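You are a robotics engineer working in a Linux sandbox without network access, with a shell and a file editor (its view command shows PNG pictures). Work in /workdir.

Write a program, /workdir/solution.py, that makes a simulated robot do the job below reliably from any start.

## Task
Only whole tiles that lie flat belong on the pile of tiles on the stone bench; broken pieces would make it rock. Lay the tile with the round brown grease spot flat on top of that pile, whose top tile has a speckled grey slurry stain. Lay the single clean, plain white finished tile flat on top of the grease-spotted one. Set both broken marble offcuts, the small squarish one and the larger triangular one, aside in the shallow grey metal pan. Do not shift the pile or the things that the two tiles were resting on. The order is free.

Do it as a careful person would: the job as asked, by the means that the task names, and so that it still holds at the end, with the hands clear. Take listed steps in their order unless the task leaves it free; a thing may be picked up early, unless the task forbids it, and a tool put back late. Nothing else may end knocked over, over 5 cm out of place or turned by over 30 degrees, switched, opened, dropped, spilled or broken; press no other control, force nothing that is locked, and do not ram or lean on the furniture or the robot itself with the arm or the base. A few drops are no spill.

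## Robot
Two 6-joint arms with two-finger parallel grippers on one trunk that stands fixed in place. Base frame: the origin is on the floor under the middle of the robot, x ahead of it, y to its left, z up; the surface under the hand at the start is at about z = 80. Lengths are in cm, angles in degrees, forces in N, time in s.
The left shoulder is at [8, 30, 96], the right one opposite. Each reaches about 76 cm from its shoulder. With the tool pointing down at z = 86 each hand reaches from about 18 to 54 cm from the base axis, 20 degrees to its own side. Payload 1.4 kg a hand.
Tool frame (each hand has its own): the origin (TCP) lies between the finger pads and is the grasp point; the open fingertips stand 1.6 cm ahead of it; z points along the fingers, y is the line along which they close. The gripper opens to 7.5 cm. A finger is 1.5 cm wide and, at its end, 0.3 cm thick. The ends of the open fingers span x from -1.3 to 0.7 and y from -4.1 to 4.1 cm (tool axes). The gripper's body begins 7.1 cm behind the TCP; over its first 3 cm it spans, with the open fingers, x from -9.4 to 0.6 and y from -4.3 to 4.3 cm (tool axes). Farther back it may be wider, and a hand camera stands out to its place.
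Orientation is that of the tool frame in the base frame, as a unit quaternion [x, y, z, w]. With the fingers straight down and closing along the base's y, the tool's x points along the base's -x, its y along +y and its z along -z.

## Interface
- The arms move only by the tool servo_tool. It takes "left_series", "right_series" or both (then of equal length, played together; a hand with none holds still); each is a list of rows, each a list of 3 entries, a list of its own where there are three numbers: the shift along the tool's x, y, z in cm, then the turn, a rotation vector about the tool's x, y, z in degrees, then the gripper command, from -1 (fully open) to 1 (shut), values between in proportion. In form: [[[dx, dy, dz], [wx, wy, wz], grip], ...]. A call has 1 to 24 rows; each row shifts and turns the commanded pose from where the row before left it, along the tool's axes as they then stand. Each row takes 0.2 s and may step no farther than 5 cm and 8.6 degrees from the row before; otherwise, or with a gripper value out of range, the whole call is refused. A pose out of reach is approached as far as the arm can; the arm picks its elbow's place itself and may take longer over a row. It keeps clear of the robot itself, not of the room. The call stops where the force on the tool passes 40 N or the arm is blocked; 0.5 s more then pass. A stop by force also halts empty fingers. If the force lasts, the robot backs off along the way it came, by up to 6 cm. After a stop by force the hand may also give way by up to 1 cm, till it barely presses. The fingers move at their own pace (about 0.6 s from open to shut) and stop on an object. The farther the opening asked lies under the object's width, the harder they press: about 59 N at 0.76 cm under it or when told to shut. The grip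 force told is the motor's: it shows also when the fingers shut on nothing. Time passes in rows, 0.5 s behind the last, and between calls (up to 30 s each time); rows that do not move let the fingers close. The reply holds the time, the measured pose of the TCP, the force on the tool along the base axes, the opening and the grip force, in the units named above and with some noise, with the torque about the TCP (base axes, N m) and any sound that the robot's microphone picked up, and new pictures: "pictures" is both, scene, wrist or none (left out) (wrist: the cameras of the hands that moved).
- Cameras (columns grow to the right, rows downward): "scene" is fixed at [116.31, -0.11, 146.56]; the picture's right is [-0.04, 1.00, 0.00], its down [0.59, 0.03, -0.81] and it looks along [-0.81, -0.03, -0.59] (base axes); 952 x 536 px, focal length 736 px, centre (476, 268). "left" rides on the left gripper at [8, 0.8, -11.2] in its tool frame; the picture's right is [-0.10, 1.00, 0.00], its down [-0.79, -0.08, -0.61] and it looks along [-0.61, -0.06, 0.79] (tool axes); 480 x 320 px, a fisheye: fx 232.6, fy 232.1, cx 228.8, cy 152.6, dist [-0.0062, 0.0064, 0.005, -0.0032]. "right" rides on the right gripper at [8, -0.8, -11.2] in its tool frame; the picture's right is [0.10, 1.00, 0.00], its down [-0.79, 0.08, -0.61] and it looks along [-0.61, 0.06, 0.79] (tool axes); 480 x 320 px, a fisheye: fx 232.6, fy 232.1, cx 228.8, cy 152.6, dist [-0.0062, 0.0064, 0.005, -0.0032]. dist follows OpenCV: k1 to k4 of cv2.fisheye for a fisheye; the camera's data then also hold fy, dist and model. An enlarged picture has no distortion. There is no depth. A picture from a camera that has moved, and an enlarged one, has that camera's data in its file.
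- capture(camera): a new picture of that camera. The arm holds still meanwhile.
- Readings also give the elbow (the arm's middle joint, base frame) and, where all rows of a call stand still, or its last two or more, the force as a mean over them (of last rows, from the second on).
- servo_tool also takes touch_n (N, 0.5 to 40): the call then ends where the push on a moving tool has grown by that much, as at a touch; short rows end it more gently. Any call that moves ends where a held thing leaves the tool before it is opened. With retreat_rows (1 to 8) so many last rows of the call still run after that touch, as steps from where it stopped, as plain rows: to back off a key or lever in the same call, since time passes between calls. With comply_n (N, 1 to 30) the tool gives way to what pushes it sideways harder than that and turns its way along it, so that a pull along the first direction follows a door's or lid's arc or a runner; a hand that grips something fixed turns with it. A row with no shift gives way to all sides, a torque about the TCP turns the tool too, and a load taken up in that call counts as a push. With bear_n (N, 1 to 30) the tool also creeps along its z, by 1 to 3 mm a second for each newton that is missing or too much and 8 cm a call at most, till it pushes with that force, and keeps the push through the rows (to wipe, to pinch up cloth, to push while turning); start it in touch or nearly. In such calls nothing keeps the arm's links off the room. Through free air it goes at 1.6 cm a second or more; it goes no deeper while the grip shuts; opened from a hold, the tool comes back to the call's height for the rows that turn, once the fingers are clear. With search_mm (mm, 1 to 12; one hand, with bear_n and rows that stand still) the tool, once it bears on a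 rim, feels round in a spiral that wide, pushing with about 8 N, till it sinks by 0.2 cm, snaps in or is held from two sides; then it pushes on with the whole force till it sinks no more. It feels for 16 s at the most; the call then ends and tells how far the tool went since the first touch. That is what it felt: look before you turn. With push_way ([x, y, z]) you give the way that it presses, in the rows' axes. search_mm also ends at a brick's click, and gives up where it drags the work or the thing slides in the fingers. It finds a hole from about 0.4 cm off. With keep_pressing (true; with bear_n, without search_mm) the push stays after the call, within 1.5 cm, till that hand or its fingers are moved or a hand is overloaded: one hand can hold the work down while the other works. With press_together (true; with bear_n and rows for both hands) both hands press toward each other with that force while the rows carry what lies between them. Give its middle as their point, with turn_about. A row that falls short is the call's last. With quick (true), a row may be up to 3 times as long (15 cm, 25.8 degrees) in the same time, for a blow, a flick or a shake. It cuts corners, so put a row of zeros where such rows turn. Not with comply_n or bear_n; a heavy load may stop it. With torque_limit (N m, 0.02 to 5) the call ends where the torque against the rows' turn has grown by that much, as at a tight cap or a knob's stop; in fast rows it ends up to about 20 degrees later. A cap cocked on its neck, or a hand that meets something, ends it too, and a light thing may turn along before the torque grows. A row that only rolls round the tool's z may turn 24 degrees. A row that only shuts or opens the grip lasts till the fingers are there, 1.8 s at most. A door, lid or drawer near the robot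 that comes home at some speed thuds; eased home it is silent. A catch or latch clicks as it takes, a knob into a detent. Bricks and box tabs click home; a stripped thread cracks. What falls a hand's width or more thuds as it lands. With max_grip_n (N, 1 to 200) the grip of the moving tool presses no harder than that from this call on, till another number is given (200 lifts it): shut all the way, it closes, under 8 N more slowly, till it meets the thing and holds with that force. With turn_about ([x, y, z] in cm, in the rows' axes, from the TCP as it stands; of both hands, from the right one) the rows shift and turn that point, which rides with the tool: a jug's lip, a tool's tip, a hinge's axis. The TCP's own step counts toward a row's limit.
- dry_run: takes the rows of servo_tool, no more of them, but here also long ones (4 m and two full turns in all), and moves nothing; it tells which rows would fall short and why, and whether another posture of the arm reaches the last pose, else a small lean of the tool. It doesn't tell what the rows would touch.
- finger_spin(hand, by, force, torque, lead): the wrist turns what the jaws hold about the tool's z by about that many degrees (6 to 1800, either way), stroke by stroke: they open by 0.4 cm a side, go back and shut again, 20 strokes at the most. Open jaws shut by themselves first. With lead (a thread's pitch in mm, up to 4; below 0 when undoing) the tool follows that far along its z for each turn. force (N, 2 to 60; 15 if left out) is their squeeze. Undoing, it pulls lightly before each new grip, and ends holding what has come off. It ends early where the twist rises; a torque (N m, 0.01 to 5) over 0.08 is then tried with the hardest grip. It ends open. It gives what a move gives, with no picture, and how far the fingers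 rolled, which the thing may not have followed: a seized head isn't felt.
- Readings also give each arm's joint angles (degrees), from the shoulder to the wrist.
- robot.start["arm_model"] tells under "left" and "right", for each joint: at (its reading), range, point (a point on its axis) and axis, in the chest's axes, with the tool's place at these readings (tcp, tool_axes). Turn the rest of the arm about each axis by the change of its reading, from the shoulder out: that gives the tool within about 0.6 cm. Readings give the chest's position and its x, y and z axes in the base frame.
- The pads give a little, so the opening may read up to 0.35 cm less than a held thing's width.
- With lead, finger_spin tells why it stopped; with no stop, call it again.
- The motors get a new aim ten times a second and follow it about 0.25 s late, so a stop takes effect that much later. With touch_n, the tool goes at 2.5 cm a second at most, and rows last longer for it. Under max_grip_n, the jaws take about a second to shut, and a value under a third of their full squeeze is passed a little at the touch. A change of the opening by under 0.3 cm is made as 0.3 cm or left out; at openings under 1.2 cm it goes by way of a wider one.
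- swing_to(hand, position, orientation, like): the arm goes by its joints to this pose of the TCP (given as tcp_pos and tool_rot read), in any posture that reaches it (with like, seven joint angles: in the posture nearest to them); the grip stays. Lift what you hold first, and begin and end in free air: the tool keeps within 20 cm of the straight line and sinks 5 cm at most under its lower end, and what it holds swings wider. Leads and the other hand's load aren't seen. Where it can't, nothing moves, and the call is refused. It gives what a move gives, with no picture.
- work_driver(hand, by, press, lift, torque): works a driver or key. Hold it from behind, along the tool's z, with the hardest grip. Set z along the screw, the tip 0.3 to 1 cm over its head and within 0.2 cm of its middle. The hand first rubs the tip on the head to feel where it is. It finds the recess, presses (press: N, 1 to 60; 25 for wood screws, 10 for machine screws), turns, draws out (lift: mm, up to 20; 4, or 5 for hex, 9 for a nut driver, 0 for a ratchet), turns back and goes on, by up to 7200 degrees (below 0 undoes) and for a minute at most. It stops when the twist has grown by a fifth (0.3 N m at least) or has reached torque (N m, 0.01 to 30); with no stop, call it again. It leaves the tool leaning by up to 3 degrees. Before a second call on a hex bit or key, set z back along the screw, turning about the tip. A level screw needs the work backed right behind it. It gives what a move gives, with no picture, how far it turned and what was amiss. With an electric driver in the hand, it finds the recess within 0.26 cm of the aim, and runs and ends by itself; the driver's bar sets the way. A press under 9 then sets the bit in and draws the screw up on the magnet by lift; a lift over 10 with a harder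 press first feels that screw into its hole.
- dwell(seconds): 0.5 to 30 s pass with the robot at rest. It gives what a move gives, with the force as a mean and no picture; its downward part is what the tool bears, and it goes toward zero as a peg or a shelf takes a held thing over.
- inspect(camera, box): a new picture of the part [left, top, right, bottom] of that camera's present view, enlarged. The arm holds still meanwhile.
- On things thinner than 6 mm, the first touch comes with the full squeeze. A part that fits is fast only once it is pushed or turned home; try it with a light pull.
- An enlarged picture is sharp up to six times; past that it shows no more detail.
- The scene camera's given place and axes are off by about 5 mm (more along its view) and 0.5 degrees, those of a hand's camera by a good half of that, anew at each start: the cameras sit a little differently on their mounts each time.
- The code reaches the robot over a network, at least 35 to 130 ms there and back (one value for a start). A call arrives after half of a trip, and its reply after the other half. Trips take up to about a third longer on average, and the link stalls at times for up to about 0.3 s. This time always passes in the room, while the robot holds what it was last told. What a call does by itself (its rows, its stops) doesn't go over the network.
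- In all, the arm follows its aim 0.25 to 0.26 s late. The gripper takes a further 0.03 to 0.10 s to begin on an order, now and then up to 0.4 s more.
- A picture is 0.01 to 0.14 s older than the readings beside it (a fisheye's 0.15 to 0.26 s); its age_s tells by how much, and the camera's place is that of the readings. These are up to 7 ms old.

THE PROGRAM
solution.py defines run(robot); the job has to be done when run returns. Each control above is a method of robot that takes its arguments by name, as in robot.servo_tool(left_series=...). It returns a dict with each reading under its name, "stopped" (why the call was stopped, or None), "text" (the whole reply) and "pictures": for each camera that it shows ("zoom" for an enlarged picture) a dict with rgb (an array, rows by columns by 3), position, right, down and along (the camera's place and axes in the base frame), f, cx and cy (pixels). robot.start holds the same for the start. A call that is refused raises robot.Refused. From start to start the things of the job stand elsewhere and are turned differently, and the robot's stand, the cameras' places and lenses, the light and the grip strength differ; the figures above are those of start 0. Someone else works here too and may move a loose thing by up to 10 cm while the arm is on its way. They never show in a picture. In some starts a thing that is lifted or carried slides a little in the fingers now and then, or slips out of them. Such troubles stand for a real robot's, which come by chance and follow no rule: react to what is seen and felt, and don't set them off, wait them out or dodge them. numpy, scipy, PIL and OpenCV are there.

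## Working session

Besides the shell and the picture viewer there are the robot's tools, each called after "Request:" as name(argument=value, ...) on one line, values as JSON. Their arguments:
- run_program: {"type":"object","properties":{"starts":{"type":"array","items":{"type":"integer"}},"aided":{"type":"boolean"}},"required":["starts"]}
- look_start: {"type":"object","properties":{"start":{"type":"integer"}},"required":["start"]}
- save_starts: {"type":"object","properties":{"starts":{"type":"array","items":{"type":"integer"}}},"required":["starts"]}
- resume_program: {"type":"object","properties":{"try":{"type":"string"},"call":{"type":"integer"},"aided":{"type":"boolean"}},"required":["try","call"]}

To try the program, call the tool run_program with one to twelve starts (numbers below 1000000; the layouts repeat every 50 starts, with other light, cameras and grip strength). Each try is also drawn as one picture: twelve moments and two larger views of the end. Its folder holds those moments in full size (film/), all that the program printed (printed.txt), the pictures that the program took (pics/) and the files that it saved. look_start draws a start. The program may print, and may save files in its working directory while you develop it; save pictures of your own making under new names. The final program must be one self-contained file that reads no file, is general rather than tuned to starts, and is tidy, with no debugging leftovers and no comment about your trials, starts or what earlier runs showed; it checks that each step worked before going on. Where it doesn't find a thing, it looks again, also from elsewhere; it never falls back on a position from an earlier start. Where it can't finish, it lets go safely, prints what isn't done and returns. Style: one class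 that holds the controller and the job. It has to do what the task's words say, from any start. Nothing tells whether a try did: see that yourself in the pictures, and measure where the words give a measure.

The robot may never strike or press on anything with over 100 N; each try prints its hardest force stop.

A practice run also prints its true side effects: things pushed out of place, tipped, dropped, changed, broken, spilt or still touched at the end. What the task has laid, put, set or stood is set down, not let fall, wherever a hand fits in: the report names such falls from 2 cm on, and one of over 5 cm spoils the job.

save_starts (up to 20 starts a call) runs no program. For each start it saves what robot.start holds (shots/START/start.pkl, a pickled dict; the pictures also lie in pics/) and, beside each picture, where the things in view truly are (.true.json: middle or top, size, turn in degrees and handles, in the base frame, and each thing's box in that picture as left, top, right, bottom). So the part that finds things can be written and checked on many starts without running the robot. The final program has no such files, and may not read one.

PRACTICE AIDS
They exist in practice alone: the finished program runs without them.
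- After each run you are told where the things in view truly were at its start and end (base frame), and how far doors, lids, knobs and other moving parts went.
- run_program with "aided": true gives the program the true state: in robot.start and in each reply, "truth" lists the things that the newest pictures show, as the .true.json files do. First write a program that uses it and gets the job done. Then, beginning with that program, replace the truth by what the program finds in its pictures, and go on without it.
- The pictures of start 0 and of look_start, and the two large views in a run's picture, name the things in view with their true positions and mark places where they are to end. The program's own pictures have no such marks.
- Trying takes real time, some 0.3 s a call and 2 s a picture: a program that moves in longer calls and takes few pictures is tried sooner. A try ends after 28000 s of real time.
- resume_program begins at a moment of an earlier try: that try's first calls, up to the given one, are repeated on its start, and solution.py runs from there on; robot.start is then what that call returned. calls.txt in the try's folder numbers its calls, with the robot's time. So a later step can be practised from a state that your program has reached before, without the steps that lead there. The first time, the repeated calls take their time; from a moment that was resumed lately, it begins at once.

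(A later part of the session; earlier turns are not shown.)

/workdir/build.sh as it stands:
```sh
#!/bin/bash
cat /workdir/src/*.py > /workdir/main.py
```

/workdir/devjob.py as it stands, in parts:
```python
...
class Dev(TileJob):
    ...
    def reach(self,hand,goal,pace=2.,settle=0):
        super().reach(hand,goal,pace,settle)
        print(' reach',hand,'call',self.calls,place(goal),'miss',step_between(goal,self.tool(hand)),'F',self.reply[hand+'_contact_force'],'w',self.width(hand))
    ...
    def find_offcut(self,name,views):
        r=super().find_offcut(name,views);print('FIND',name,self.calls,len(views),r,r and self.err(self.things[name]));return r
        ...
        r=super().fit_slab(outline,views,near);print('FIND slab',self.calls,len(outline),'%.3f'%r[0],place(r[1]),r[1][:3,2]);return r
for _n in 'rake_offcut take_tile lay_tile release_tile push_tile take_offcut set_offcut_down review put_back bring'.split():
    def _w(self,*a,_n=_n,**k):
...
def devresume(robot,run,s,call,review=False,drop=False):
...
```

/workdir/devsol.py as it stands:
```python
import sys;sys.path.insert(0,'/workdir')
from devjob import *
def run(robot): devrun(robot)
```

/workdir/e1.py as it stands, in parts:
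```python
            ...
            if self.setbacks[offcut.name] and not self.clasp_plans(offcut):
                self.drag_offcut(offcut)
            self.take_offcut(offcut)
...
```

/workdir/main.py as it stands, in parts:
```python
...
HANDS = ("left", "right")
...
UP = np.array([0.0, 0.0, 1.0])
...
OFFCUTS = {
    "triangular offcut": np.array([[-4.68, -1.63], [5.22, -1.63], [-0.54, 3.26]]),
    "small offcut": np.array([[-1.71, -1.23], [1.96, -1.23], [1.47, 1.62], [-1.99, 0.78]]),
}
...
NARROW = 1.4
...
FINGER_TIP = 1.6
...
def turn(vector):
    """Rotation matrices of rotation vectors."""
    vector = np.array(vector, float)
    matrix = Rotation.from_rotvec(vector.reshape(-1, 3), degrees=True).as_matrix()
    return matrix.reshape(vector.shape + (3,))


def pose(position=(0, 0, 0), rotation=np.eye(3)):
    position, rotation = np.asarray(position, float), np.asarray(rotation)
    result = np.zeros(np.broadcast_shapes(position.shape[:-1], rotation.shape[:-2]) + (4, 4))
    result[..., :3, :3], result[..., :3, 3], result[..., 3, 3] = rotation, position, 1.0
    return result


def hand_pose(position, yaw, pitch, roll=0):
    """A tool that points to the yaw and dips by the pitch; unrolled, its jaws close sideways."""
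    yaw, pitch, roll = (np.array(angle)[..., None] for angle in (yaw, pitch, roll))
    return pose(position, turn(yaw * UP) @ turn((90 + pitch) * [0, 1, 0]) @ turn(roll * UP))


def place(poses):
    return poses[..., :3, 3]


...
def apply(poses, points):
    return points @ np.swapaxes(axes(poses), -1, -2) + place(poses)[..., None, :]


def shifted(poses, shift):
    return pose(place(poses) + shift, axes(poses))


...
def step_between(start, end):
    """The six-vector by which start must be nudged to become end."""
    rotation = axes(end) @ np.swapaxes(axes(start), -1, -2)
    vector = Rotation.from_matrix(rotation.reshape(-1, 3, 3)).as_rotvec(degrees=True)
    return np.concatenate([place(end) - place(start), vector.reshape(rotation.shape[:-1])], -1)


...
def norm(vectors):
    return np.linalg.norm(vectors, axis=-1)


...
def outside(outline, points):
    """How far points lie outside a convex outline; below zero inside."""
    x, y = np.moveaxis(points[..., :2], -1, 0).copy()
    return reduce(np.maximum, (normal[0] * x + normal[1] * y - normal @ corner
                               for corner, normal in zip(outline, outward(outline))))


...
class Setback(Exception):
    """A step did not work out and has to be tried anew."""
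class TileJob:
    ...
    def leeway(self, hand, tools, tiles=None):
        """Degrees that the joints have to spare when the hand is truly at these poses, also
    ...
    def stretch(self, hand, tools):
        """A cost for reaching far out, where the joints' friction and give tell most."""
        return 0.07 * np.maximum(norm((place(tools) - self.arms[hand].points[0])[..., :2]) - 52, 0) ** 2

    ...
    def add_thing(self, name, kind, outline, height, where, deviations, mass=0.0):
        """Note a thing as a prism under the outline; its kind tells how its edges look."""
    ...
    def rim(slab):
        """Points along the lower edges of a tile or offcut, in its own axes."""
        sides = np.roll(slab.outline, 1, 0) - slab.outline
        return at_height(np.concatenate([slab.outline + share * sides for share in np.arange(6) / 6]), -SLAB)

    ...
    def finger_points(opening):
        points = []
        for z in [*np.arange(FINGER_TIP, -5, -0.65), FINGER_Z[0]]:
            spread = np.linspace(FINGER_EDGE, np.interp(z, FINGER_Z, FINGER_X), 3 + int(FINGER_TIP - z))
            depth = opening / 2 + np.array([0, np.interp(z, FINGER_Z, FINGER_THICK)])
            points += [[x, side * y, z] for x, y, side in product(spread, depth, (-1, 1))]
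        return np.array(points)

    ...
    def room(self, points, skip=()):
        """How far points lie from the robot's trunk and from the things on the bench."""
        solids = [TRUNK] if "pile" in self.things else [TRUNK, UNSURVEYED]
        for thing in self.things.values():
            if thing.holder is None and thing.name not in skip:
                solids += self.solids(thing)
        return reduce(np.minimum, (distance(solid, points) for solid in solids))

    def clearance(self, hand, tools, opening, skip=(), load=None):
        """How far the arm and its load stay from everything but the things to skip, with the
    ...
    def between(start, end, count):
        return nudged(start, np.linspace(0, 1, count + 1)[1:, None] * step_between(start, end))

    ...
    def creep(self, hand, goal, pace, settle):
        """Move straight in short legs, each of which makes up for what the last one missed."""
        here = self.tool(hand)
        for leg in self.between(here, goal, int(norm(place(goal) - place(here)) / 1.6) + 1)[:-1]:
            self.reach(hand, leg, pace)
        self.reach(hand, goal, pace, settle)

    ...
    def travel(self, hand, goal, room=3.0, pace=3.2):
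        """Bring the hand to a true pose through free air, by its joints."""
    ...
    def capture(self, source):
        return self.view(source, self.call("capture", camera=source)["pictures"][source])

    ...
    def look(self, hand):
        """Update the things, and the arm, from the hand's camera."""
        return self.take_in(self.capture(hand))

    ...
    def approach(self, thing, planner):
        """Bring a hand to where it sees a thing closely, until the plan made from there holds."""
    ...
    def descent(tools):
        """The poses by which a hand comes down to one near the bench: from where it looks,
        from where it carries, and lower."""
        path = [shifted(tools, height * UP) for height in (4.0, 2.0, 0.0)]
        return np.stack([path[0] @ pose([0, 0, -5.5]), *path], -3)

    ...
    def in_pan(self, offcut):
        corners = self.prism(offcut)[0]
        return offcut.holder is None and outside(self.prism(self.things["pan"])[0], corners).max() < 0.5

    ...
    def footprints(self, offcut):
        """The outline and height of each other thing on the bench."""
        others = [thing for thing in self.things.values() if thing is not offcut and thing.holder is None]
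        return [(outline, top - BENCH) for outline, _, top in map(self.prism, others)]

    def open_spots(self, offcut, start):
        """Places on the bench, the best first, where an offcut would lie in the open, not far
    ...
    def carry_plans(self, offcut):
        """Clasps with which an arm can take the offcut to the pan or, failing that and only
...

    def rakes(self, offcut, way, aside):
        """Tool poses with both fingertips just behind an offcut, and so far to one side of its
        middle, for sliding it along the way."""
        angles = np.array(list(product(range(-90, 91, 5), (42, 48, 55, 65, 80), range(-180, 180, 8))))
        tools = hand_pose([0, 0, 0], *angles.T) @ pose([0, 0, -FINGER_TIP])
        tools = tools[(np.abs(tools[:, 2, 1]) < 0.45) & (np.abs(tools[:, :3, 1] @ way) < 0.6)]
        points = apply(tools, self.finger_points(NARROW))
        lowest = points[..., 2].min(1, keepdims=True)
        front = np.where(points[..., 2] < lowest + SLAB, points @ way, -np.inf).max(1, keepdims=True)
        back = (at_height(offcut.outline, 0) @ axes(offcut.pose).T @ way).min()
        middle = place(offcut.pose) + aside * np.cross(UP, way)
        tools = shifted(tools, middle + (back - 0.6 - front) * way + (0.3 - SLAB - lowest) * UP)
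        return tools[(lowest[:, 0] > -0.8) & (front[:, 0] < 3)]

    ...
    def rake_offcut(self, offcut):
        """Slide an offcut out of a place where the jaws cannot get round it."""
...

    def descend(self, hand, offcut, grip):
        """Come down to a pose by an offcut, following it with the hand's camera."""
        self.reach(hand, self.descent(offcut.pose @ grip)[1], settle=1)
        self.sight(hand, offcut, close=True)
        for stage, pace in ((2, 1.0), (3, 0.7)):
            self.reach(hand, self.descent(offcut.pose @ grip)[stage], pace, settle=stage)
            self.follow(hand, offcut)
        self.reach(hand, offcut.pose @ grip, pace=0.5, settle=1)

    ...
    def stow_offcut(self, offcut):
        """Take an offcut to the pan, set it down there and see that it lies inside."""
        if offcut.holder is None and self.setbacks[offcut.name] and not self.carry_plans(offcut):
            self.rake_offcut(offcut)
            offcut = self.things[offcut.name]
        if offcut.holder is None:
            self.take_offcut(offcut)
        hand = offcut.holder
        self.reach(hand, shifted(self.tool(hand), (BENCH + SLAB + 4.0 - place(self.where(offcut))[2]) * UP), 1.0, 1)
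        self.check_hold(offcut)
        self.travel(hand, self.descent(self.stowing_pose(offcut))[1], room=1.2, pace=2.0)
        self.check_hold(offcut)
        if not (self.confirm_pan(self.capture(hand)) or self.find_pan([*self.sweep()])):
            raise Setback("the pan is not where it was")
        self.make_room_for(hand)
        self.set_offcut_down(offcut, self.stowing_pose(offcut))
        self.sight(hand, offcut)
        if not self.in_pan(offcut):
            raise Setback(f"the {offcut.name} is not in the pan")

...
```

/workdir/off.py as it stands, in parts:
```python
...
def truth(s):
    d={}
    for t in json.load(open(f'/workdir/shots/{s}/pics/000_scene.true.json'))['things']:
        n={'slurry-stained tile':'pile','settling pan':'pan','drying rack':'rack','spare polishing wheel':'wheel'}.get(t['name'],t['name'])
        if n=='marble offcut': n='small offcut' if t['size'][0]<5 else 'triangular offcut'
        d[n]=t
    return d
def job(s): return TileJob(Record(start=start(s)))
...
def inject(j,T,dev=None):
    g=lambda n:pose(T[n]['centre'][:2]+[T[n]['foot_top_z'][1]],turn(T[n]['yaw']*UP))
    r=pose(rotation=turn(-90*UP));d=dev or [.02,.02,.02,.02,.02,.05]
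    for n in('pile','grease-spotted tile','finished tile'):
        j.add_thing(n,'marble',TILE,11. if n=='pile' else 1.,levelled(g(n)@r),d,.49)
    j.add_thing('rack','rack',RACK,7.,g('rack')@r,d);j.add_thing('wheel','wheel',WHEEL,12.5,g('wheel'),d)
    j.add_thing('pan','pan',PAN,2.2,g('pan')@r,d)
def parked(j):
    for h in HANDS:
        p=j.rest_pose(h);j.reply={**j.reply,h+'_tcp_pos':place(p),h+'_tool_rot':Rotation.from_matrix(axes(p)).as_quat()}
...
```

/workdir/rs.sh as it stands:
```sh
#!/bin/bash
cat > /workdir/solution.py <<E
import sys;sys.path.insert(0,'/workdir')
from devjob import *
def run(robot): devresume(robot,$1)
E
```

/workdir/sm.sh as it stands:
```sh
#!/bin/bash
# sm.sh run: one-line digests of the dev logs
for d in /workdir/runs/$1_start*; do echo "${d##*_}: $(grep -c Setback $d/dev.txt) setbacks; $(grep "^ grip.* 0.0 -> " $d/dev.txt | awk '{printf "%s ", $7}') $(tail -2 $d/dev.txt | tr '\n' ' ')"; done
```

```bash
cd /workdir; cat > solution.py <<'E'
import sys;sys.path.insert(0,'/workdir')
from devjob import *
def drag(self):
    t=self.things['triangular offcut'];hand='right'
    for pitch,press,shift in((85,.6,[0,-5,0]),(60,.6,[0,3,0]),(85,1.2,[4,-3,0])):
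        t=self.things['triangular offcut']
        tool=hand_pose([0,0,0],20,pitch)@pose([0,0,-FINGER_TIP]);low=apply(tool,self.finger_points(NARROW))[:,2].min()
        tool=shifted(tool,place(t.pose)-low*UP);self.arms[hand].opening=NARROW
        self.travel(hand,self.descent(tool)[0]);self.look(hand)
        self.descend(hand,t,np.linalg.inv(t.pose)@shifted(tool,.2*UP))
        self.reach(hand,shifted(self.tool(hand),-(.2+press)*UP),pace=.3)
        self.creep(hand,shifted(self.tool(hand),shift),pace=.5,settle=1)
        for tl in self.descent(self.tool(hand))[1::-1]: self.reach(hand,tl,pace=1.2,settle=1)
        v=self.capture(hand);print('Done',pitch,press,shift,self.T[t.name]['centre'],self.T[t.name]['yaw'])
        self.find_offcut(t.name,[v])
Dev.work=drag
def run(robot): devresume(robot,44,236,384)
E
```

```text
(no output)
```

Request:
resume_program(try="044_start236", call=384, aided=true)

```text
start 236: the program ran to its end; ended at 534 s after 72 calls; force stops 0; side effects: marble offcut was let fall 3 cm into its place; picture: runs/047_start236/film.png
truly, at the start (base frame, cm): grease-spotted tile middle [58.5, -10.2, 87.5], turned 90.0 degrees; slurry-stained tile middle [59.0, 10.0, 90.5], turned 90.0 degrees; finished tile middle [56.4, 32.5, 93.0], turned 90.0 degrees; marble offcut middle [39.6, 12.1, 80.5], turned -149.0 degrees; settling pan middle [42.0, -4.0, 81.1], turned 180.0 degrees; marble offcut middle [39.7, -23.9, 80.5], turned 160.0 degrees; drying rack middle [59.0, -15.0, 83.5], turned 90.0 degrees; spare polishing wheel middle [56.5, 32.9, 86.2], turned 90.0 degrees; batch card middle [68.0, -48.0, 80.1], turned -90.0 degrees; raw tile middle [59.0, 10.0, 88.5], turned 90.0 degrees; raw tile middle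 [59.0, 10.0, 89.5], turned 90.0 degrees; raw tile middle [59.0, 10.0, 87.5], turned 90.0 degrees; raw tile middle [59.0, 10.0, 84.5], turned 90.0 degrees; raw tile middle [59.0, 10.0, 83.5], turned 90.0 degrees; raw tile middle [59.0, 10.0, 82.5], turned 90.0 degrees; raw tile middle [59.0, 10.0, 81.5], turned 90.0 degrees
truly, at the end (base frame, cm): grease-spotted tile middle [58.8, 9.9, 91.4], turned 90.0 degrees; slurry-stained tile middle [59.2, 10.0, 90.4], turned 90.0 degrees; finished tile middle [58.3, 9.6, 92.4], turned 89.0 degrees; marble offcut middle [40.5, -1.5, 80.9], turned -176.0 degrees; settling pan middle [42.0, -4.0, 81.1], turned 180.0 degrees; marble offcut middle [43.7, -19.4, 80.5], turned 162.0 degrees; drying rack middle [59.0, -15.0, 83.5], turned 90.0 degrees; spare polishing wheel middle [56.5, 32.9, 86.3], turned 90.0 degrees; raw tile middle [59.1, 10.0, 89.4], turned 90.0 degrees; raw tile middle [59.1, 10.0, 88.5], turned 90.0 degrees; raw tile middle [59.1, 10.0, 87.5], turned 90.0 degrees; raw tile middle [59.1, 10.0, 84.5], turned 90.0 degrees; raw tile middle [59.0, 10.0, 83.5], turned 90.0 degrees; raw tile middle [60.6, 10.0, 86.5], turned 90.0 degrees; raw tile middle [59.0, 10.0, 82.5], turned 90.0 degrees; raw tile middle [60.6, 10.0, 85.5], turned 90.0 degrees
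Done 85 0.6 [0, -5, 0] [39.4, -19.2, 80.5] 174.0
Done 60 0.6 [0, 3, 0] [39.5, -16.7, 80.5] 162.0
Done 85 1.2 [4, -3, 0] [43.7, -19.4, 80.5] 162.0
END calls 456 t=534 cpu 4
```

```bash
cd /workdir; cp main.py main_rake.py; cp -r src src_bak9; cat > s8.py <<'E'
p='/workdir/src/70_offcuts.py';s=open(p).read()
a=s.index('    def rakes(');b=s.index('    def descend(')
s=s[:a]+'''    def touches(self, hand, offcut):
        """The best poses of a hand with its fingertips on an offcut's top, and their costs."""
        angles = np.array(list(product(range(-90, 91, 10), (44, 52, 60, 70, 80, 90), range(-180, 180, 12))))
        tools = hand_pose([0, 0, 0], *angles.T) @ pose([0, 0, -FINGER_TIP])
        lowest = apply(tools, self.finger_points(NARROW))[..., 2].min(1, keepdims=True)
        tools = shifted(tools, place(offcut.pose) - lowest * UP)[lowest[:, 0] > -0.8]
        spare = self.leeway(hand, self.descent(tools)).min(-1)
        detours = norm(step_between(self.tool(hand), tools)[:, 3:]) > 15
        costs = (25 * np.maximum(2 - self.clearance(hand, tools, NARROW, [offcut.name]), 0) + 5 * detours
                 + 10 * norm(tools[:, :2, 2]) + 15 * np.abs(tools[:, 2, 1]) + 1.5 * np.maximum(10 - spare, 0))
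        order = np.argsort(costs + 1000 * (spare < 3))[:25]
        return zip(tools[order], (costs + self.stretch(hand, tools))[order])

    def plan_dragging(self, offcut):
        """A hand and its way for dragging an offcut into the open."""
        shifts = self.open_spots(offcut, place(offcut.pose)) - place(offcut.pose)
        shifts = shifts[(norm(shifts) > 3) & (norm(shifts) < 22)]
        swept = apply(offcut.pose, self.rim(offcut)) + np.linspace(0, 1, 12)[:, None, None, None] * shifts[:, None]
        gaps = np.array([outside(outline, swept).min(-1) for outline, _ in self.footprints(offcut)])
        touches = [(cost, hand, tool) for hand in HANDS for tool, cost in self.touches(hand, offcut)]
        for shift in shifts[(gaps >= np.minimum(gaps[:, :1] - 0.2, 1.0)).all((0, 1))][:40:4]:
            for _, hand, tool in sorted(touches, key=lambda touch: touch[0]):
                path, end = self.descent(tool), shifted(tool, shift)
                way = np.concatenate([path, self.between(tool, end, 10), self.descent(end)])
                if self.leeway(hand, way).min() > 2 and self.clearance(hand, way, NARROW, [offcut.name]).min() > 0.2:
                    return Record(hand=hand, path=path, shift=shift, opening=NARROW)
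        raise Setback(f"no way to drag the {offcut.name} into the open")

    def drag_offcut(self, offcut):
        """Slide an offcut, by a light press on its top, out of a place where the jaws cannot get round it."""
        plan = self.approach(offcut, self.plan_dragging)
        hand = plan.hand
        self.descend(hand, offcut, np.linalg.inv(offcut.pose) @ shifted(plan.path[-1], 0.2 * UP))
        self.reach(hand, shifted(self.tool(hand), -1.3 * UP), pace=0.3)
        self.creep(hand, shifted(self.tool(hand), plan.shift), pace=0.5, settle=1)
        offcut.pose = shifted(offcut.pose, plan.shift)
        for tool in self.descent(self.tool(hand))[1::-1]:
            self.reach(hand, tool, pace=1.2, settle=1)
        if not self.find_offcut(offcut.name, [self.capture(hand)]):
            raise Setback(f"the {offcut.name} did not come along")

'''+s[b:]
s=s.replace('self.rake_offcut(offcut)','self.drag_offcut(offcut)')
open(p,'w').write(s)
E
python s8.py; ./build.sh; sed -i "s/'rake_offcut take_tile/'drag_offcut take_tile/" devjob.py
cat > s11.py <<'E'
from off import *
import main_rake
rng=np.random.default_rng(int(sys.argv[1]));n=0;t00=time.time()
for trial in range(4000):
    if n>=14 or time.time()-t00>480: break
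    s=int(rng.integers(40));j=job(s);T=truth(s)
    if not {'rack','wheel','pan','pile'}<=T.keys(): continue
    inject(j,T);parked(j);name=rng.choice(list(OFFCUTS));j.setbacks[name]=1
    for k in range(2000):
        w=pose([rng.uniform(32,56),rng.uniform(-35,35),81],turn(rng.uniform(0,360)*UP))
        t=j.add_thing(name,'offcut',OFFCUTS[name],1,w,[.1]*6,.05);P=apply(w,j.rim(t))+[0,0,.5]
        g=j.room(P,[name]).min()
        if 0<g<.8 and not j.in_pan(t) and norm((place(w)-place(j.things['pan'].pose))[:2])<18: break
    else: continue
    if j.carry_plans(t): continue
    n+=1;out=[]
    for cls,f in((TileJob,'plan_dragging'),(main_rake.TileJob,'plan_raking')):
        j.__class__=cls;t0=time.time()
        try: p=getattr(j,f)(t);out.append('%s %s pitch %.0f'%(p.hand,p.shift[:2],np.degrees(np.arcsin(-p.path[-1][2,2]))))
        except (Setback,main_rake.Setback): out.append('NONE')
        out.append('%.0fs |'%(time.time()-t0))
    print(trial,s,name[:3],place(w)[:2],*out,flush=True)
E
(timeout 570 python s11.py 1 > s5a.txt 2>&1 &  timeout 570 python s11.py 2 > s5b.txt 2>&1; wait); cat s5a.txt s5b.txt
```

```text
1 29 tri [45.38 -0.07] NONE 1s | NONE 0s |
4 13 tri [45.04 -5.06] NONE 1s | NONE 0s |
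5 9 sma [48.35 -4.2 ] NONE 2s | NONE 7s |
6 21 sma [41.39  2.33] right [-7.39  5.67] pitch 80 1s | right [-7.39  5.67] pitch 80 2s |
9 34 sma [48.65  2.7 ] right [-8.65  5.3 ] pitch 70 1s | NONE 26s |
10 32 sma [52.02  1.25] NONE 1s | NONE 0s |
11 21 sma [50.06 -2.79] NONE 2s | NONE 2s |
12 16 tri [ 36.4  -18.35] right [-2.4   2.35] pitch 80 1s | right [-2.4   4.35] pitch 55 2s |
13 15 tri [45.63  3.1 ] right [-5.63  4.9 ] pitch 80 1s | NONE 27s |
14 10 sma [49.86  2.3 ] NONE 2s | NONE 2s |
16 25 tri [37.3 -1.7] left [-3.3 -2.3] pitch 44 1s | right [0.7 9.7] pitch 48 4s |
22 11 tri [54.19 -5.88] NONE 1s | NONE 0s |
24 21 tri [48.7  -6.11] NONE 1s | NONE 2s |
25 0 sma [53.27 -3.13] left [-1.27 -2.87] pitch 60 1s | NONE 0s |
3 6 tri [ 38.94 -27.62] right [-2.94 -2.38] pitch 90 1s | right [-4.94 -2.38] pitch 42 3s |
4 0 sma [ 48.1  -20.65] right [-8.1  -5.35] pitch 44 1s | NONE 27s |
9 21 tri [ 32.27 -21.34] right [ 1.73 -4.66] pitch 90 1s | right [  9.73 -18.66] pitch 65 10s |
11 28 sma [ 47.09 -19.84] right [-7.09 -6.16] pitch 80 1s | NONE 28s |
13 22 tri [ 52.77 -21.5 ] right [-8.77 -4.5 ] pitch 70 1s | NONE 21s |
14 23 sma [53.67 -3.41] left [-19.67   5.41] pitch 60 1s | NONE 5s |
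15 15 tri [51.61 -4.71] NONE 1s | NONE 0s |
16 28 tri [47.49  4.52] left [-9.49  9.48] pitch 80 1s | NONE 17s |
18 10 tri [54.28 -0.86] NONE 1s | NONE 0s |
22 26 tri [ 48.52 -24.34] right [-8.52 -1.66] pitch 52 1s | NONE 17s |
23 22 tri [41.99 -5.6 ] NONE 3s | NONE 36s |
25 17 sma [51.21  2.21] NONE 1s | NONE 0s |
26 9 tri [43.18 10.02] right [-9.18  1.98] pitch 70 1s | left [-5.18  5.98] pitch 42 8s |
28 7 sma [54.74 -8.05] NONE 3s | NONE 8s |
```

```bash
cd /workdir; ./rs.sh "44,236,384"
```

```text
(no output)
```

Request:
resume_program(try="044_start236", call=384, aided=true)

```text
start 236: the program ran to its end; ended at 569 s after 94 calls; force stops 0; side effects: none; picture: runs/048_start236/film.png
truly, at the start (base frame, cm): grease-spotted tile middle [58.5, -10.2, 87.5], turned 90.0 degrees; slurry-stained tile middle [59.0, 10.0, 90.5], turned 90.0 degrees; finished tile middle [56.4, 32.5, 93.0], turned 90.0 degrees; marble offcut middle [39.6, 12.1, 80.5], turned -149.0 degrees; settling pan middle [42.0, -4.0, 81.1], turned 180.0 degrees; marble offcut middle [39.7, -23.9, 80.5], turned 160.0 degrees; drying rack middle [59.0, -15.0, 83.5], turned 90.0 degrees; spare polishing wheel middle [56.5, 32.9, 86.2], turned 90.0 degrees; batch card middle [68.0, -48.0, 80.1], turned -90.0 degrees; raw tile middle [59.0, 10.0, 88.5], turned 90.0 degrees; raw tile middle [59.0, 10.0, 89.5], turned 90.0 degrees; raw tile middle [59.0, 10.0, 87.5], turned 90.0 degrees; raw tile middle [59.0, 10.0, 84.5], turned 90.0 degrees; raw tile middle [59.0, 10.0, 83.5], turned 90.0 degrees; raw tile middle [59.0, 10.0, 82.5], turned 90.0 degrees; raw tile middle [59.0, 10.0, 81.5], turned 90.0 degrees
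truly, at the end (base frame, cm): grease-spotted tile middle [58.8, 9.9, 91.4], turned 90.0 degrees; slurry-stained tile middle [59.2, 10.0, 90.4], turned 90.0 degrees; finished tile middle [58.3, 9.6, 92.4], turned 89.0 degrees; marble offcut middle [40.5, -1.5, 80.9], turned -176.0 degrees; settling pan middle [42.0, -3.9, 81.1], turned 180.0 degrees; marble offcut middle [42.6, -7.0, 80.9], turned -161.0 degrees; spare polishing wheel middle [56.5, 32.9, 86.3], turned 90.0 degrees
Done.
END calls 478 t=568 cpu 12
```

```bash
cd /workdir; cp devsol.py solution.py
```

```text
(no output)
```

Request:
run_program(starts=[238], aided=true)

```text
start 238: the program ran to its end; ended at 339 s after 268 calls; force stops 0; side effects: none; picture: runs/049_start238/film.png
truly, at the start (base frame, cm): grease-spotted tile middle [63.5, -15.2, 87.5], turned 90.0 degrees; slurry-stained tile middle [64.0, 5.0, 90.5], turned 90.0 degrees; finished tile middle [61.4, 27.5, 93.0], turned 90.0 degrees; marble offcut middle [46.4, 10.9, 80.5], turned -8.0 degrees; settling pan middle [44.3, -4.3, 81.1], turned -177.0 degrees; marble offcut middle [42.8, -22.2, 80.5], turned 139.0 degrees; spare polishing wheel middle [61.5, 27.9, 86.2], turned 90.0 degrees; drying rack middle [64.0, -20.0, 83.5], turned 90.0 degrees; raw tile middle [64.0, 5.0, 88.5], turned 90.0 degrees; raw tile middle [64.0, 5.0, 89.5], turned 90.0 degrees; raw tile middle [64.0, 5.0, 87.5], turned 90.0 degrees; raw tile middle [64.0, 5.0, 84.5], turned 90.0 degrees; raw tile middle [64.0, 5.0, 83.5], turned 90.0 degrees; raw tile middle [64.0, 5.0, 82.5], turned 90.0 degrees; raw tile middle [64.0, 5.0, 81.5], turned 90.0 degrees; raw tile middle [64.0, 5.0, 80.5], turned 90.0 degrees
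truly, at the end (base frame, cm): grease-spotted tile middle [64.1, 4.8, 91.5], turned 89.0 degrees; slurry-stained tile middle [64.2, 5.0, 90.5], turned 90.0 degrees; finished tile middle [64.0, 4.8, 92.5], turned 89.0 degrees; marble offcut middle [44.8, -0.6, 80.9], turned -34.0 degrees; settling pan middle [44.3, -4.3, 81.1], turned -177.0 degrees; marble offcut middle [42.9, -6.3, 80.9], turned 151.0 degrees; spare polishing wheel middle [61.5, 27.9, 86.3], turned 90.0 degrees
Done.
END calls 268 t=339 cpu 66
```

Request:
run_program(starts=[235,207,236,210,251,252,253,254], aided=true)

```text
start 235: the program ran to its end; ended at 409 s after 302 calls; force stops 0; side effects: none; picture: runs/050_start235/film.png
truly, at the start (base frame, cm): grease-spotted tile middle [53.5, -15.2, 87.5], turned 90.0 degrees; slurry-stained tile middle [54.0, 5.0, 90.5], turned 90.0 degrees; finished tile middle [51.4, 27.5, 93.0], turned 90.0 degrees; marble offcut middle [38.0, 10.9, 80.5], turned -178.0 degrees; settling pan middle [37.0, -9.0, 81.1], turned 180.0 degrees; marble offcut middle [45.4, -35.6, 80.5], turned 142.0 degrees; drying rack middle [54.0, -20.0, 83.5], turned 90.0 degrees; spare polishing wheel middle [51.5, 27.9, 86.2], turned 90.0 degrees; batch card middle [63.0, -53.0, 80.1], turned -90.0 degrees; raw tile middle [54.0, 5.0, 88.5], turned 90.0 degrees; raw tile middle [54.0, 5.0, 89.5], turned 90.0 degrees; raw tile middle [54.0, 5.0, 87.5], turned 90.0 degrees; raw tile middle [54.0, 5.0, 84.5], turned 90.0 degrees; raw tile middle [54.0, 5.0, 83.5], turned 90.0 degrees; raw tile middle [54.0, 5.0, 82.5], turned 90.0 degrees; raw tile middle [54.0, 5.0, 81.5], turned 90.0 degrees
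truly, at the end (base frame, cm): grease-spotted tile middle [54.1, 5.0, 91.4], turned 90.0 degrees; slurry-stained tile middle [54.2, 5.0, 90.4], turned 90.0 degrees; finished tile middle [54.0, 4.8, 92.4], turned 91.0 degrees; marble offcut middle [34.2, -13.0, 80.9], turned 164.0 degrees; settling pan middle [37.0, -9.0, 81.1], turned 180.0 degrees; marble offcut middle [38.3, -7.0, 80.9], turned -37.0 degrees; spare polishing wheel middle [51.5, 27.9, 86.3], turned 90.0 degrees; drying rack middle [54.0, -20.0, 83.5], turned 90.0 degrees; batch card middle [63.0, -53.0, 80.1], turned -90.0 degrees; green belt button middle [63.0, 69.0, 88.2], slid to -0.0 (shut 0.0, open 0.5); rubber stamp middle [64.0, -64.0, 83.9], turned -90.0 degrees
truly, parts that move: green belt button slides from 0 (shut) to 5 (open) mm: -0 at the start, -0 to -0 on the way, -0 at the end; bench scale tare button slides from 0 (shut) to 2 (open) mm: -0 at the start, -0 to -0 on the way, -0 at the end
Setback: the small offcut is not where it was
Done.
END calls 302 t=409 cpu 96

start 207: the program ran to its end; ended at 346 s after 266 calls; force stops 0; side effects: none; picture: runs/050_start207/film.png
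truly, at the start (base frame, cm): grease-spotted tile middle [58.5, -15.2, 87.5], turned 90.0 degrees; slurry-stained tile middle [59.0, 5.0, 90.5], turned 90.0 degrees; finished tile middle [56.4, 27.5, 93.0], turned 90.0 degrees; marble offcut middle [45.1, -3.6, 80.5], turned 164.0 degrees; settling pan middle [41.8, -17.2, 81.1], turned 171.0 degrees; marble offcut middle [39.4, -35.2, 80.5], turned 50.0 degrees; drying rack middle [59.0, -20.0, 83.5], turned 90.0 degrees; spare polishing wheel middle [56.5, 27.9, 86.2], turned 90.0 degrees; batch card middle [68.0, -53.0, 80.1], turned -90.0 degrees; raw tile middle [59.0, 5.0, 88.5], turned 90.0 degrees; raw tile middle [59.0, 5.0, 89.5], turned 90.0 degrees; raw tile middle [59.0, 5.0, 87.5], turned 90.0 degrees; raw tile middle [59.0, 5.0, 84.5], turned 90.0 degrees; raw tile middle [59.0, 5.0, 83.5], turned 90.0 degrees; raw tile middle [59.0, 5.0, 82.5], turned 90.0 degrees; raw tile middle [59.0, 5.0, 81.5], turned 90.0 degrees
truly, at the end (base frame, cm): grease-spotted tile middle [59.2, 5.3, 91.4], turned 91.0 degrees; slurry-stained tile middle [59.2, 5.0, 90.4], turned 90.0 degrees; finished tile middle [59.1, 5.6, 92.4], turned 91.0 degrees; marble offcut middle [40.1, -13.3, 80.9], turned 166.0 degrees; settling pan middle [41.8, -17.2, 81.1], turned 171.0 degrees; marble offcut middle [41.5, -18.6, 80.9], turned 87.0 degrees; spare polishing wheel middle [56.5, 27.9, 86.3], turned 90.0 degrees; drying rack middle [59.0, -20.0, 83.5], turned 90.0 degrees; batch card middle [68.0, -53.0, 80.1], turned -90.0 degrees
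   STOPPED 127 stopped in row 2 (right hand): the held thing left the tool; the commanded pose is now the measured one
   STOPPED 197 stopped in row 2 (left hand): the held thing left the tool; the commanded pose is now the measured one
Done.
END calls 266 t=346 cpu 71

start 236: the program ran to its end; ended at 344 s after 281 calls; force stops 0; side effects: none; picture: runs/050_start236/film.png
truly, at the start (base frame, cm): grease-spotted tile middle [58.5, -10.2, 87.5], turned 90.0 degrees; slurry-stained tile middle [59.0, 10.0, 90.5], turned 90.0 degrees; finished tile middle [56.4, 32.5, 93.0], turned 90.0 degrees; marble offcut middle [39.6, 12.1, 80.5], turned -149.0 degrees; settling pan middle [42.0, -4.0, 81.1], turned 180.0 degrees; marble offcut middle [39.7, -23.9, 80.5], turned 160.0 degrees; drying rack middle [59.0, -15.0, 83.5], turned 90.0 degrees; spare polishing wheel middle [56.5, 32.9, 86.2], turned 90.0 degrees; batch card middle [68.0, -48.0, 80.1], turned -90.0 degrees; raw tile middle [59.0, 10.0, 88.5], turned 90.0 degrees; raw tile middle [59.0, 10.0, 89.5], turned 90.0 degrees; raw tile middle [59.0, 10.0, 87.5], turned 90.0 degrees; raw tile middle [59.0, 10.0, 84.5], turned 90.0 degrees; raw tile middle [59.0, 10.0, 83.5], turned 90.0 degrees; raw tile middle [59.0, 10.0, 82.5], turned 90.0 degrees; raw tile middle [59.0, 10.0, 81.5], turned 90.0 degrees
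truly, at the end (base frame, cm): grease-spotted tile middle [59.1, 9.8, 91.4], turned 89.0 degrees; slurry-stained tile middle [59.2, 10.0, 90.4], turned 90.0 degrees; finished tile middle [59.0, 9.6, 92.4], turned 89.0 degrees; marble offcut middle [43.5, -9.0, 80.9], turned 80.0 degrees; settling pan middle [42.0, -4.0, 81.1], turned 180.0 degrees; marble offcut middle [42.1, -3.2, 80.9], turned -104.0 degrees; spare polishing wheel middle [56.5, 32.9, 86.3], turned 90.0 degrees; batch card middle [68.0, -48.0, 80.1], turned -90.0 degrees
Done.
END calls 281 t=344 cpu 72

start 210: the program ran to its end; ended at 356 s after 268 calls; force stops 0; side effects: none; picture: runs/050_start210/film.png
truly, at the start (base frame, cm): grease-spotted tile middle [58.5, -10.2, 87.5], turned 90.0 degrees; slurry-stained tile middle [59.0, 10.0, 90.5], turned 90.0 degrees; finished tile middle [56.4, 32.5, 93.0], turned 90.0 degrees; marble offcut middle [35.5, 11.8, 80.5], turned -115.0 degrees; settling pan middle [40.3, -3.1, 81.1], turned -6.0 degrees; marble offcut middle [51.1, -29.1, 80.5], turned 13.0 degrees; spare polishing wheel middle [56.5, 32.9, 86.2], turned 90.0 degrees; drying rack middle [59.0, -15.0, 83.5], turned 90.0 degrees; raw tile middle [59.0, 10.0, 88.5], turned 90.0 degrees; raw tile middle [59.0, 10.0, 89.5], turned 90.0 degrees; raw tile middle [59.0, 10.0, 87.5], turned 90.0 degrees; raw tile middle [59.0, 10.0, 84.5], turned 90.0 degrees; raw tile middle [59.0, 10.0, 83.5], turned 90.0 degrees; raw tile middle [59.0, 10.0, 82.5], turned 90.0 degrees; raw tile middle [59.0, 10.0, 81.5], turned 90.0 degrees; raw tile middle [60.5, 10.0, 86.5], turned 90.0 degrees
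truly, at the end (base frame, cm): grease-spotted tile middle [59.2, 9.8, 91.4], turned 89.0 degrees; slurry-stained tile middle [59.2, 10.0, 90.4], turned 90.0 degrees; finished tile middle [59.1, 9.7, 92.4], turned 89.0 degrees; marble offcut middle [38.3, -7.0, 80.9], turned -120.0 degrees; settling pan middle [40.3, -3.1, 81.1], turned -6.0 degrees; marble offcut middle [41.4, -1.6, 80.9], turned -47.0 degrees; spare polishing wheel middle [56.5, 32.9, 86.3], turned 90.0 degrees; batch card middle [68.0, -48.0, 80.1], turned -90.0 degrees
truly, parts that move: bench scale tare button slides from 0 (shut) to 2 (open) mm: -0 at the start, -0 to -0 on the way, -0 at the end
Done.
END calls 268 t=356 cpu 70

start 251: the program ran to its end; ended at 381 s after 307 calls; force stops 0; side effects: none; picture: runs/050_start251/film.png
truly, at the start (base frame, cm): grease-spotted tile middle [63.5, -10.2, 87.5], turned 90.0 degrees; slurry-stained tile middle [64.0, 10.0, 90.5], turned 90.0 degrees; finished tile middle [61.4, 32.5, 93.0], turned 90.0 degrees; marble offcut middle [50.1, 19.8, 80.5], turned -63.0 degrees; settling pan middle [47.0, -4.0, 81.1], turned 180.0 degrees; marble offcut middle [48.0, -19.4, 80.5], turned -163.0 degrees; spare polishing wheel middle [61.5, 32.9, 86.2], turned 90.0 degrees; drying rack middle [64.0, -15.0, 83.5], turned 90.0 degrees; raw tile middle [64.0, 10.0, 88.5], turned 90.0 degrees; raw tile middle [64.0, 10.0, 89.5], turned 90.0 degrees; raw tile middle [64.0, 10.0, 87.5], turned 90.0 degrees; raw tile middle [64.0, 10.0, 84.5], turned 90.0 degrees; raw tile middle [64.0, 10.0, 83.5], turned 90.0 degrees; raw tile middle [64.0, 10.0, 82.5], turned 90.0 degrees; raw tile middle [64.0, 10.0, 81.5], turned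 90.0 degrees; raw tile middle [64.0, 10.0, 80.5], turned 90.0 degrees
truly, at the end (base frame, cm): grease-spotted tile middle [64.1, 10.0, 91.4], turned 89.0 degrees; slurry-stained tile middle [64.2, 10.0, 90.4], turned 90.0 degrees; finished tile middle [64.1, 10.0, 92.4], turned 89.0 degrees; marble offcut middle [45.6, -0.4, 80.9], turned 35.0 degrees; settling pan middle [47.0, -4.0, 81.1], turned 180.0 degrees; marble offcut middle [47.9, -6.5, 80.9], turned -160.0 degrees; spare polishing wheel middle [61.5, 32.9, 86.3], turned 90.0 degrees
Setback: the triangular offcut is not where it was
Done.
END calls 307 t=381 cpu 79

start 252: the program ran to its end; ended at 386 s after 311 calls; force stops 0; side effects: none; picture: runs/050_start252/film.png
truly, at the start (base frame, cm): grease-spotted tile middle [58.5, -15.2, 87.5], turned 90.0 degrees; slurry-stained tile middle [59.0, 5.0, 90.5], turned 90.0 degrees; finished tile middle [56.4, 27.5, 93.0], turned 90.0 degrees; marble offcut middle [44.8, 13.4, 80.5], turned -140.0 degrees; settling pan middle [42.0, -9.0, 81.1], turned 180.0 degrees; marble offcut middle [40.4, -32.7, 80.5], turned -31.0 degrees; spare polishing wheel middle [56.5, 27.9, 86.2], turned 90.0 degrees; drying rack middle [59.0, -20.0, 83.5], turned 90.0 degrees; raw tile middle [59.0, 5.0, 89.5], turned 90.0 degrees; raw tile middle [59.0, 5.0, 88.5], turned 90.0 degrees; raw tile middle [59.0, 5.0, 87.5], turned 90.0 degrees; raw tile middle [59.0, 5.0, 84.5], turned 90.0 degrees; raw tile middle [59.0, 5.0, 83.5], turned 90.0 degrees; raw tile middle [59.0, 5.0, 82.5], turned 90.0 degrees; raw tile middle [59.0, 5.0, 81.5], turned 90.0 degrees; raw tile middle [60.5, 5.0, 86.5], turned 90.0 degrees
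truly, at the end (base frame, cm): grease-spotted tile middle [59.0, 5.0, 91.4], turned 90.0 degrees; slurry-stained tile middle [59.2, 5.0, 90.4], turned 90.0 degrees; finished tile middle [58.9, 5.2, 92.4], turned 89.0 degrees; marble offcut middle [39.6, -6.4, 80.9], turned -173.0 degrees; settling pan middle [42.0, -9.0, 81.1], turned -180.0 degrees; marble offcut middle [43.6, -10.5, 80.9], turned -33.0 degrees; spare polishing wheel middle [56.5, 27.9, 86.3], turned 90.0 degrees; drying rack middle [59.0, -20.0, 83.5], turned 90.0 degrees; batch card middle [68.0, -53.0, 80.1], turned -90.0 degrees
   STOPPED 56 stopped in row 5 (right hand): the held thing left the tool; the commanded pose is now the measured one
Setback: the right hand was stopped: stopped in row 5 (right hand): the held thing left the tool; the commanded pose is now the measured one
Done.
END calls 311 t=386 cpu 76

start 253: the program ran to its end; ended at 369 s after 284 calls; force stops 0; side effects: none; picture: runs/050_start253/film.png
truly, at the start (base frame, cm): grease-spotted tile middle [53.5, -15.2, 87.5], turned 90.0 degrees; slurry-stained tile middle [54.0, 5.0, 90.5], turned 90.0 degrees; finished tile middle [51.4, 27.5, 93.0], turned 90.0 degrees; marble offcut middle [38.2, 12.5, 80.5], turned -141.0 degrees; settling pan middle [35.4, -8.1, 81.1], turned 166.0 degrees; marble offcut middle [35.8, -33.5, 80.5], turned 49.0 degrees; drying rack middle [54.0, -20.0, 83.5], turned 90.0 degrees; spare polishing wheel middle [51.5, 27.9, 86.2], turned 90.0 degrees; batch card middle [63.0, -53.0, 80.1], turned -90.0 degrees; raw tile middle [54.0, 5.0, 88.5], turned 90.0 degrees; raw tile middle [54.0, 5.0, 89.5], turned 90.0 degrees; raw tile middle [54.0, 5.0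, 87.5], turned 90.0 degrees; raw tile middle [54.0, 5.0, 84.5], turned 90.0 degrees; raw tile middle [54.0, 5.0, 83.5], turned 90.0 degrees; raw tile middle [54.0, 5.0, 82.5], turned 90.0 degrees; raw tile middle [54.0, 5.0, 81.5], turned 90.0 degrees
truly, at the end (base frame, cm): grease-spotted tile middle [54.2, 5.5, 91.4], turned 90.0 degrees; slurry-stained tile middle [54.2, 5.0, 90.4], turned 90.0 degrees; finished tile middle [54.1, 5.8, 92.4], turned 91.0 degrees; marble offcut middle [34.0, -4.2, 80.9], turned 171.0 degrees; settling pan middle [35.3, -8.2, 81.1], turned 166.0 degrees; marble offcut middle [35.0, -9.3, 80.9], turned 85.0 degrees; spare polishing wheel middle [51.5, 27.9, 86.3], turned 90.0 degrees; drying rack middle [54.0, -20.0, 83.5], turned 90.0 degrees; batch card middle [63.0, -53.0, 80.1], turned -90.0 degrees; green belt button middle [63.0, 69.0, 88.2], slid to -0.0 (shut 0.0, open 0.5); rubber stamp middle [64.0, -64.0, 83.9], turned -90.0 degrees
truly, parts that move: green belt button slides from 0 (shut) to 5 (open) mm: -0 at the start, -0 to -0 on the way, -0 at the end
Done.
END calls 284 t=368 cpu 72

start 254: the program ran to its end; ended at 350 s after 278 calls; force stops 0; side effects: none; picture: runs/050_start254/film.png
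truly, at the start (base frame, cm): grease-spotted tile middle [53.5, -10.2, 87.5], turned 90.0 degrees; slurry-stained tile middle [54.0, 10.0, 90.5], turned 90.0 degrees; finished tile middle [51.4, 32.5, 93.0], turned 90.0 degrees; marble offcut middle [34.8, 12.0, 80.5], turned -114.0 degrees; settling pan middle [36.4, -2.6, 81.1], turned -17.0 degrees; marble offcut middle [38.3, -22.3, 80.5], turned -1.0 degrees; spare polishing wheel middle [51.5, 32.9, 86.2], turned 90.0 degrees; drying rack middle [54.0, -15.0, 83.5], turned 90.0 degrees; batch card middle [63.0, -48.0, 80.1], turned -90.0 degrees; raw tile middle [54.0, 10.0, 88.5], turned 90.0 degrees; raw tile middle [54.0, 10.0, 89.5], turned 90.0 degrees; raw tile middle [54.0, 10.0, 87.5], turned 90.0 degrees; raw tile middle [54.0, 10.0, 84.5], turned 90.0 degrees; raw tile middle [54.0, 10.0, 83.5], turned 90.0 degrees; raw tile middle [54.0, 10.0, 82.5], turned 90.0 degrees; raw tile middle [54.0, 10.0, 81.5], turned 90.0 degrees
truly, at the end (base frame, cm): grease-spotted tile middle [54.2, 10.1, 91.4], turned 90.0 degrees; slurry-stained tile middle [54.2, 10.0, 90.4], turned 90.0 degrees; finished tile middle [54.1, 9.9, 92.4], turned 90.0 degrees; marble offcut middle [39.6, 1.5, 80.9], turned -103.0 degrees; settling pan middle [36.4, -2.6, 81.1], turned -17.0 degrees; marble offcut middle [34.3, -4.1, 80.9], turned 118.0 degrees; spare polishing wheel middle [51.5, 32.9, 86.3], turned 90.0 degrees; batch card middle [63.0, -48.0, 80.1], turned -90.0 degrees; rubber stamp middle [64.0, -59.0, 83.9], turned -90.0 degrees; drying rack middle [54.0, -15.0, 83.5], turned 90.0 degrees; raw tile middle [54.2, 10.0, 89.4], turned 90.0 degrees; raw tile middle [54.2, 10.0, 88.5], turned 90.0 degrees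; raw tile middle [54.1, 10.0, 87.5], turned 90.0 degrees; raw tile middle [54.1, 10.0, 84.5], turned 90.0 degrees; raw tile middle [55.6, 10.0, 86.5], turned 90.0 degrees; raw tile middle [54.1, 10.0, 83.5], turned 90.0 degrees
   STOPPED 132 stopped in row 2 (right hand): the held thing left the tool; the commanded pose is now the measured one
Done.
END calls 278 t=350 cpu 74
```

```bash
cd /workdir; grep -h -B4 -A4 "STOPPED" runs/050_start207/dev.txt runs/050_start254/dev.txt | cut -c1-170; ./sm.sh 050; grep -c "held thing left" runs/04[0-4]_start*/dev.txt | grep -v ":0"
```

```text
 reach right call 118 [ 50.65 -10.57  88.42] miss [-0.1  -0.01 -0.25 -0.11  0.01  0.08] F [-3.3, -1.3, 2.8] w 5.49
 reach right call 119 [ 52.15 -10.61  88.46] miss [ 0.02 -0.03  0.08  0.02 -0.3  -0.09] F [-2.8, -1.5, 2.7] w 5.49
 obs 120 r d0.1 grea 0.85 [-0.06 -0.02 -0.25]/-0.1
 obs 120 r d0.0 rack 0.91 [-0.03 -0.4  -0.05]/-0.2
   STOPPED 127 stopped in row 2 (right hand): the held thing left the tool; the commanded pose is now the measured one
 grip right call 127 1.1 -> 1.22 6.7 moved [-0.03  0.02 -1.14 -0.67  1.84  0.23] F [0.1, 0.0, 0.2]
 grip right call 128 0.0 -> 0.99 47.2 moved [ 0.13  0.04  0.75  0.37 -1.24  0.24] F [-0.8, 0.2, 0.4]
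 bear right call 129 1.0 moved [ 0.01 -0.05 -0.01 -0.4  -0.21 -0.11] F [-3.5, -1.9, -2.4] 47.2
## lay_tile 129 t=182 ['grease-spotted tile']
--
 reach left call 186 [48.53 23.6  93.85] miss [-0.02 -0.02 -0.04  0.01  0.06 -0.1 ] F [-2.6, 0.2, 2.8] w 5.5
 reach left call 189 [50.02 23.86 93.8 ] miss [-0.04  0.07 -0.13  0.01  0.09 -0.21] F [-0.1, -1.0, 2.0] w 5.5
 obs 190 l d0.1 grea 0.92 [-0.12  0.   -0.33]/-0.7 | fini 0.85 [-0.06  0.15 -0.2 ]/-0.1
 obs 190 l d0.1 wheel 1.00 [-0.07  0.14 -0.08]/-0.1
   STOPPED 197 stopped in row 2 (left hand): the held thing left the tool; the commanded pose is now the measured one
 grip left call 197 1.1 -> 1.03 15.6 moved [-0.08  0.08 -0.23  0.03  0.4   0.17] F [2.2, -0.9, -2.7]
 grip left call 198 0.0 -> 0.97 49.9 moved [ 0.04 -0.05  0.27 -0.45 -0.79 -0.04] F [-0.9, 0.1, -0.7]
 bear left call 199 1.0 moved [ 0.13  0.09 -0.06 -0.    0.13 -0.11] F [-2.1, 0.3, -6.6] 50.1
## lay_tile 199 t=270 ['finished tile']
--
 reach right call 122 [46.51 -5.43 88.96] miss [-0.01 -0.11  0.01  0.07  0.04  0.48] F [-1.7, -1.2, 2.0] w 6.54
 obs 123 r d0.0 grea 0.78 [-0.36  0.19 -0.4 ]/0.2 | fini 0.46 [-0.61  0.47 -0.51]/0.2
 obs 123 r d0.0 rack 1.00 [-0.24 -0.25 -0.14]/-0.3
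 obs 123 r d0.0 tria 0.92 [ 0.27  0.33 -0.23]/0.6
   STOPPED 132 stopped in row 2 (right hand): the held thing left the tool; the commanded pose is now the measured one
 grip right call 132 1.1 -> 0.99 46.7 moved [ 0.02  0.   -0.18 -0.1  -0.51 -0.09] F [-1.0, -0.4, 0.0]
 grip right call 133 0.0 -> 0.99 46.5 moved [-0.02  0.04 -0.   -0.11 -0.01  0.12] F [-0.3, -0.3, -0.3]
 bear right call 134 1.0 moved [ 0.06 -0.05 -0.02 -0.31  0.03 -0.1 ] F [-1.7, -1.7, -2.5] 46.8
## lay_tile 134 t=191 ['grease-spotted tile']
start207: 0 setbacks; 4.83 2.68 0.99 0.97  Done. END calls 266 t=346 cpu 71 
start210: 0 setbacks; 4.83 2.53 0.99 0.99  Done. END calls 268 t=356 cpu 70 
start235: 1 setbacks; 4.82 0.98 0.98 2.64  Done. END calls 302 t=409 cpu 96 
start236: 0 setbacks; 4.83 2.65 0.97 0.97  Done. END calls 281 t=344 cpu 72 
start251: 1 setbacks; 2.54 0.99 0.99 4.84  Done. END calls 307 t=381 cpu 79 
start252: 1 setbacks; 4.85 2.66 0.96 0.96 4.85  Done. END calls 311 t=386 cpu 76 
start253: 0 setbacks; 4.82 2.68 0.98 0.98  Done. END calls 284 t=368 cpu 72 
start254: 0 setbacks; 4.84 2.51 0.99 0.99  Done. END calls 278 t=350 cpu 74 
runs/040_start203/dev.txt:1
runs/041_start206/dev.txt:3
runs/041_start210/dev.txt:1
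runs/041_start212/dev.txt:3
runs/041_start213/dev.txt:1
runs/042_start220/dev.txt:1
runs/042_start221/dev.txt:3
runs/042_start225/dev.txt:2
runs/042_start226/dev.txt:2
runs/043_start227/dev.txt:1
runs/043_start228/dev.txt:1
runs/043_start231/dev.txt:1
runs/043_start232/dev.txt:2
runs/044_start204/dev.txt:2
runs/044_start236/dev.txt:2
```

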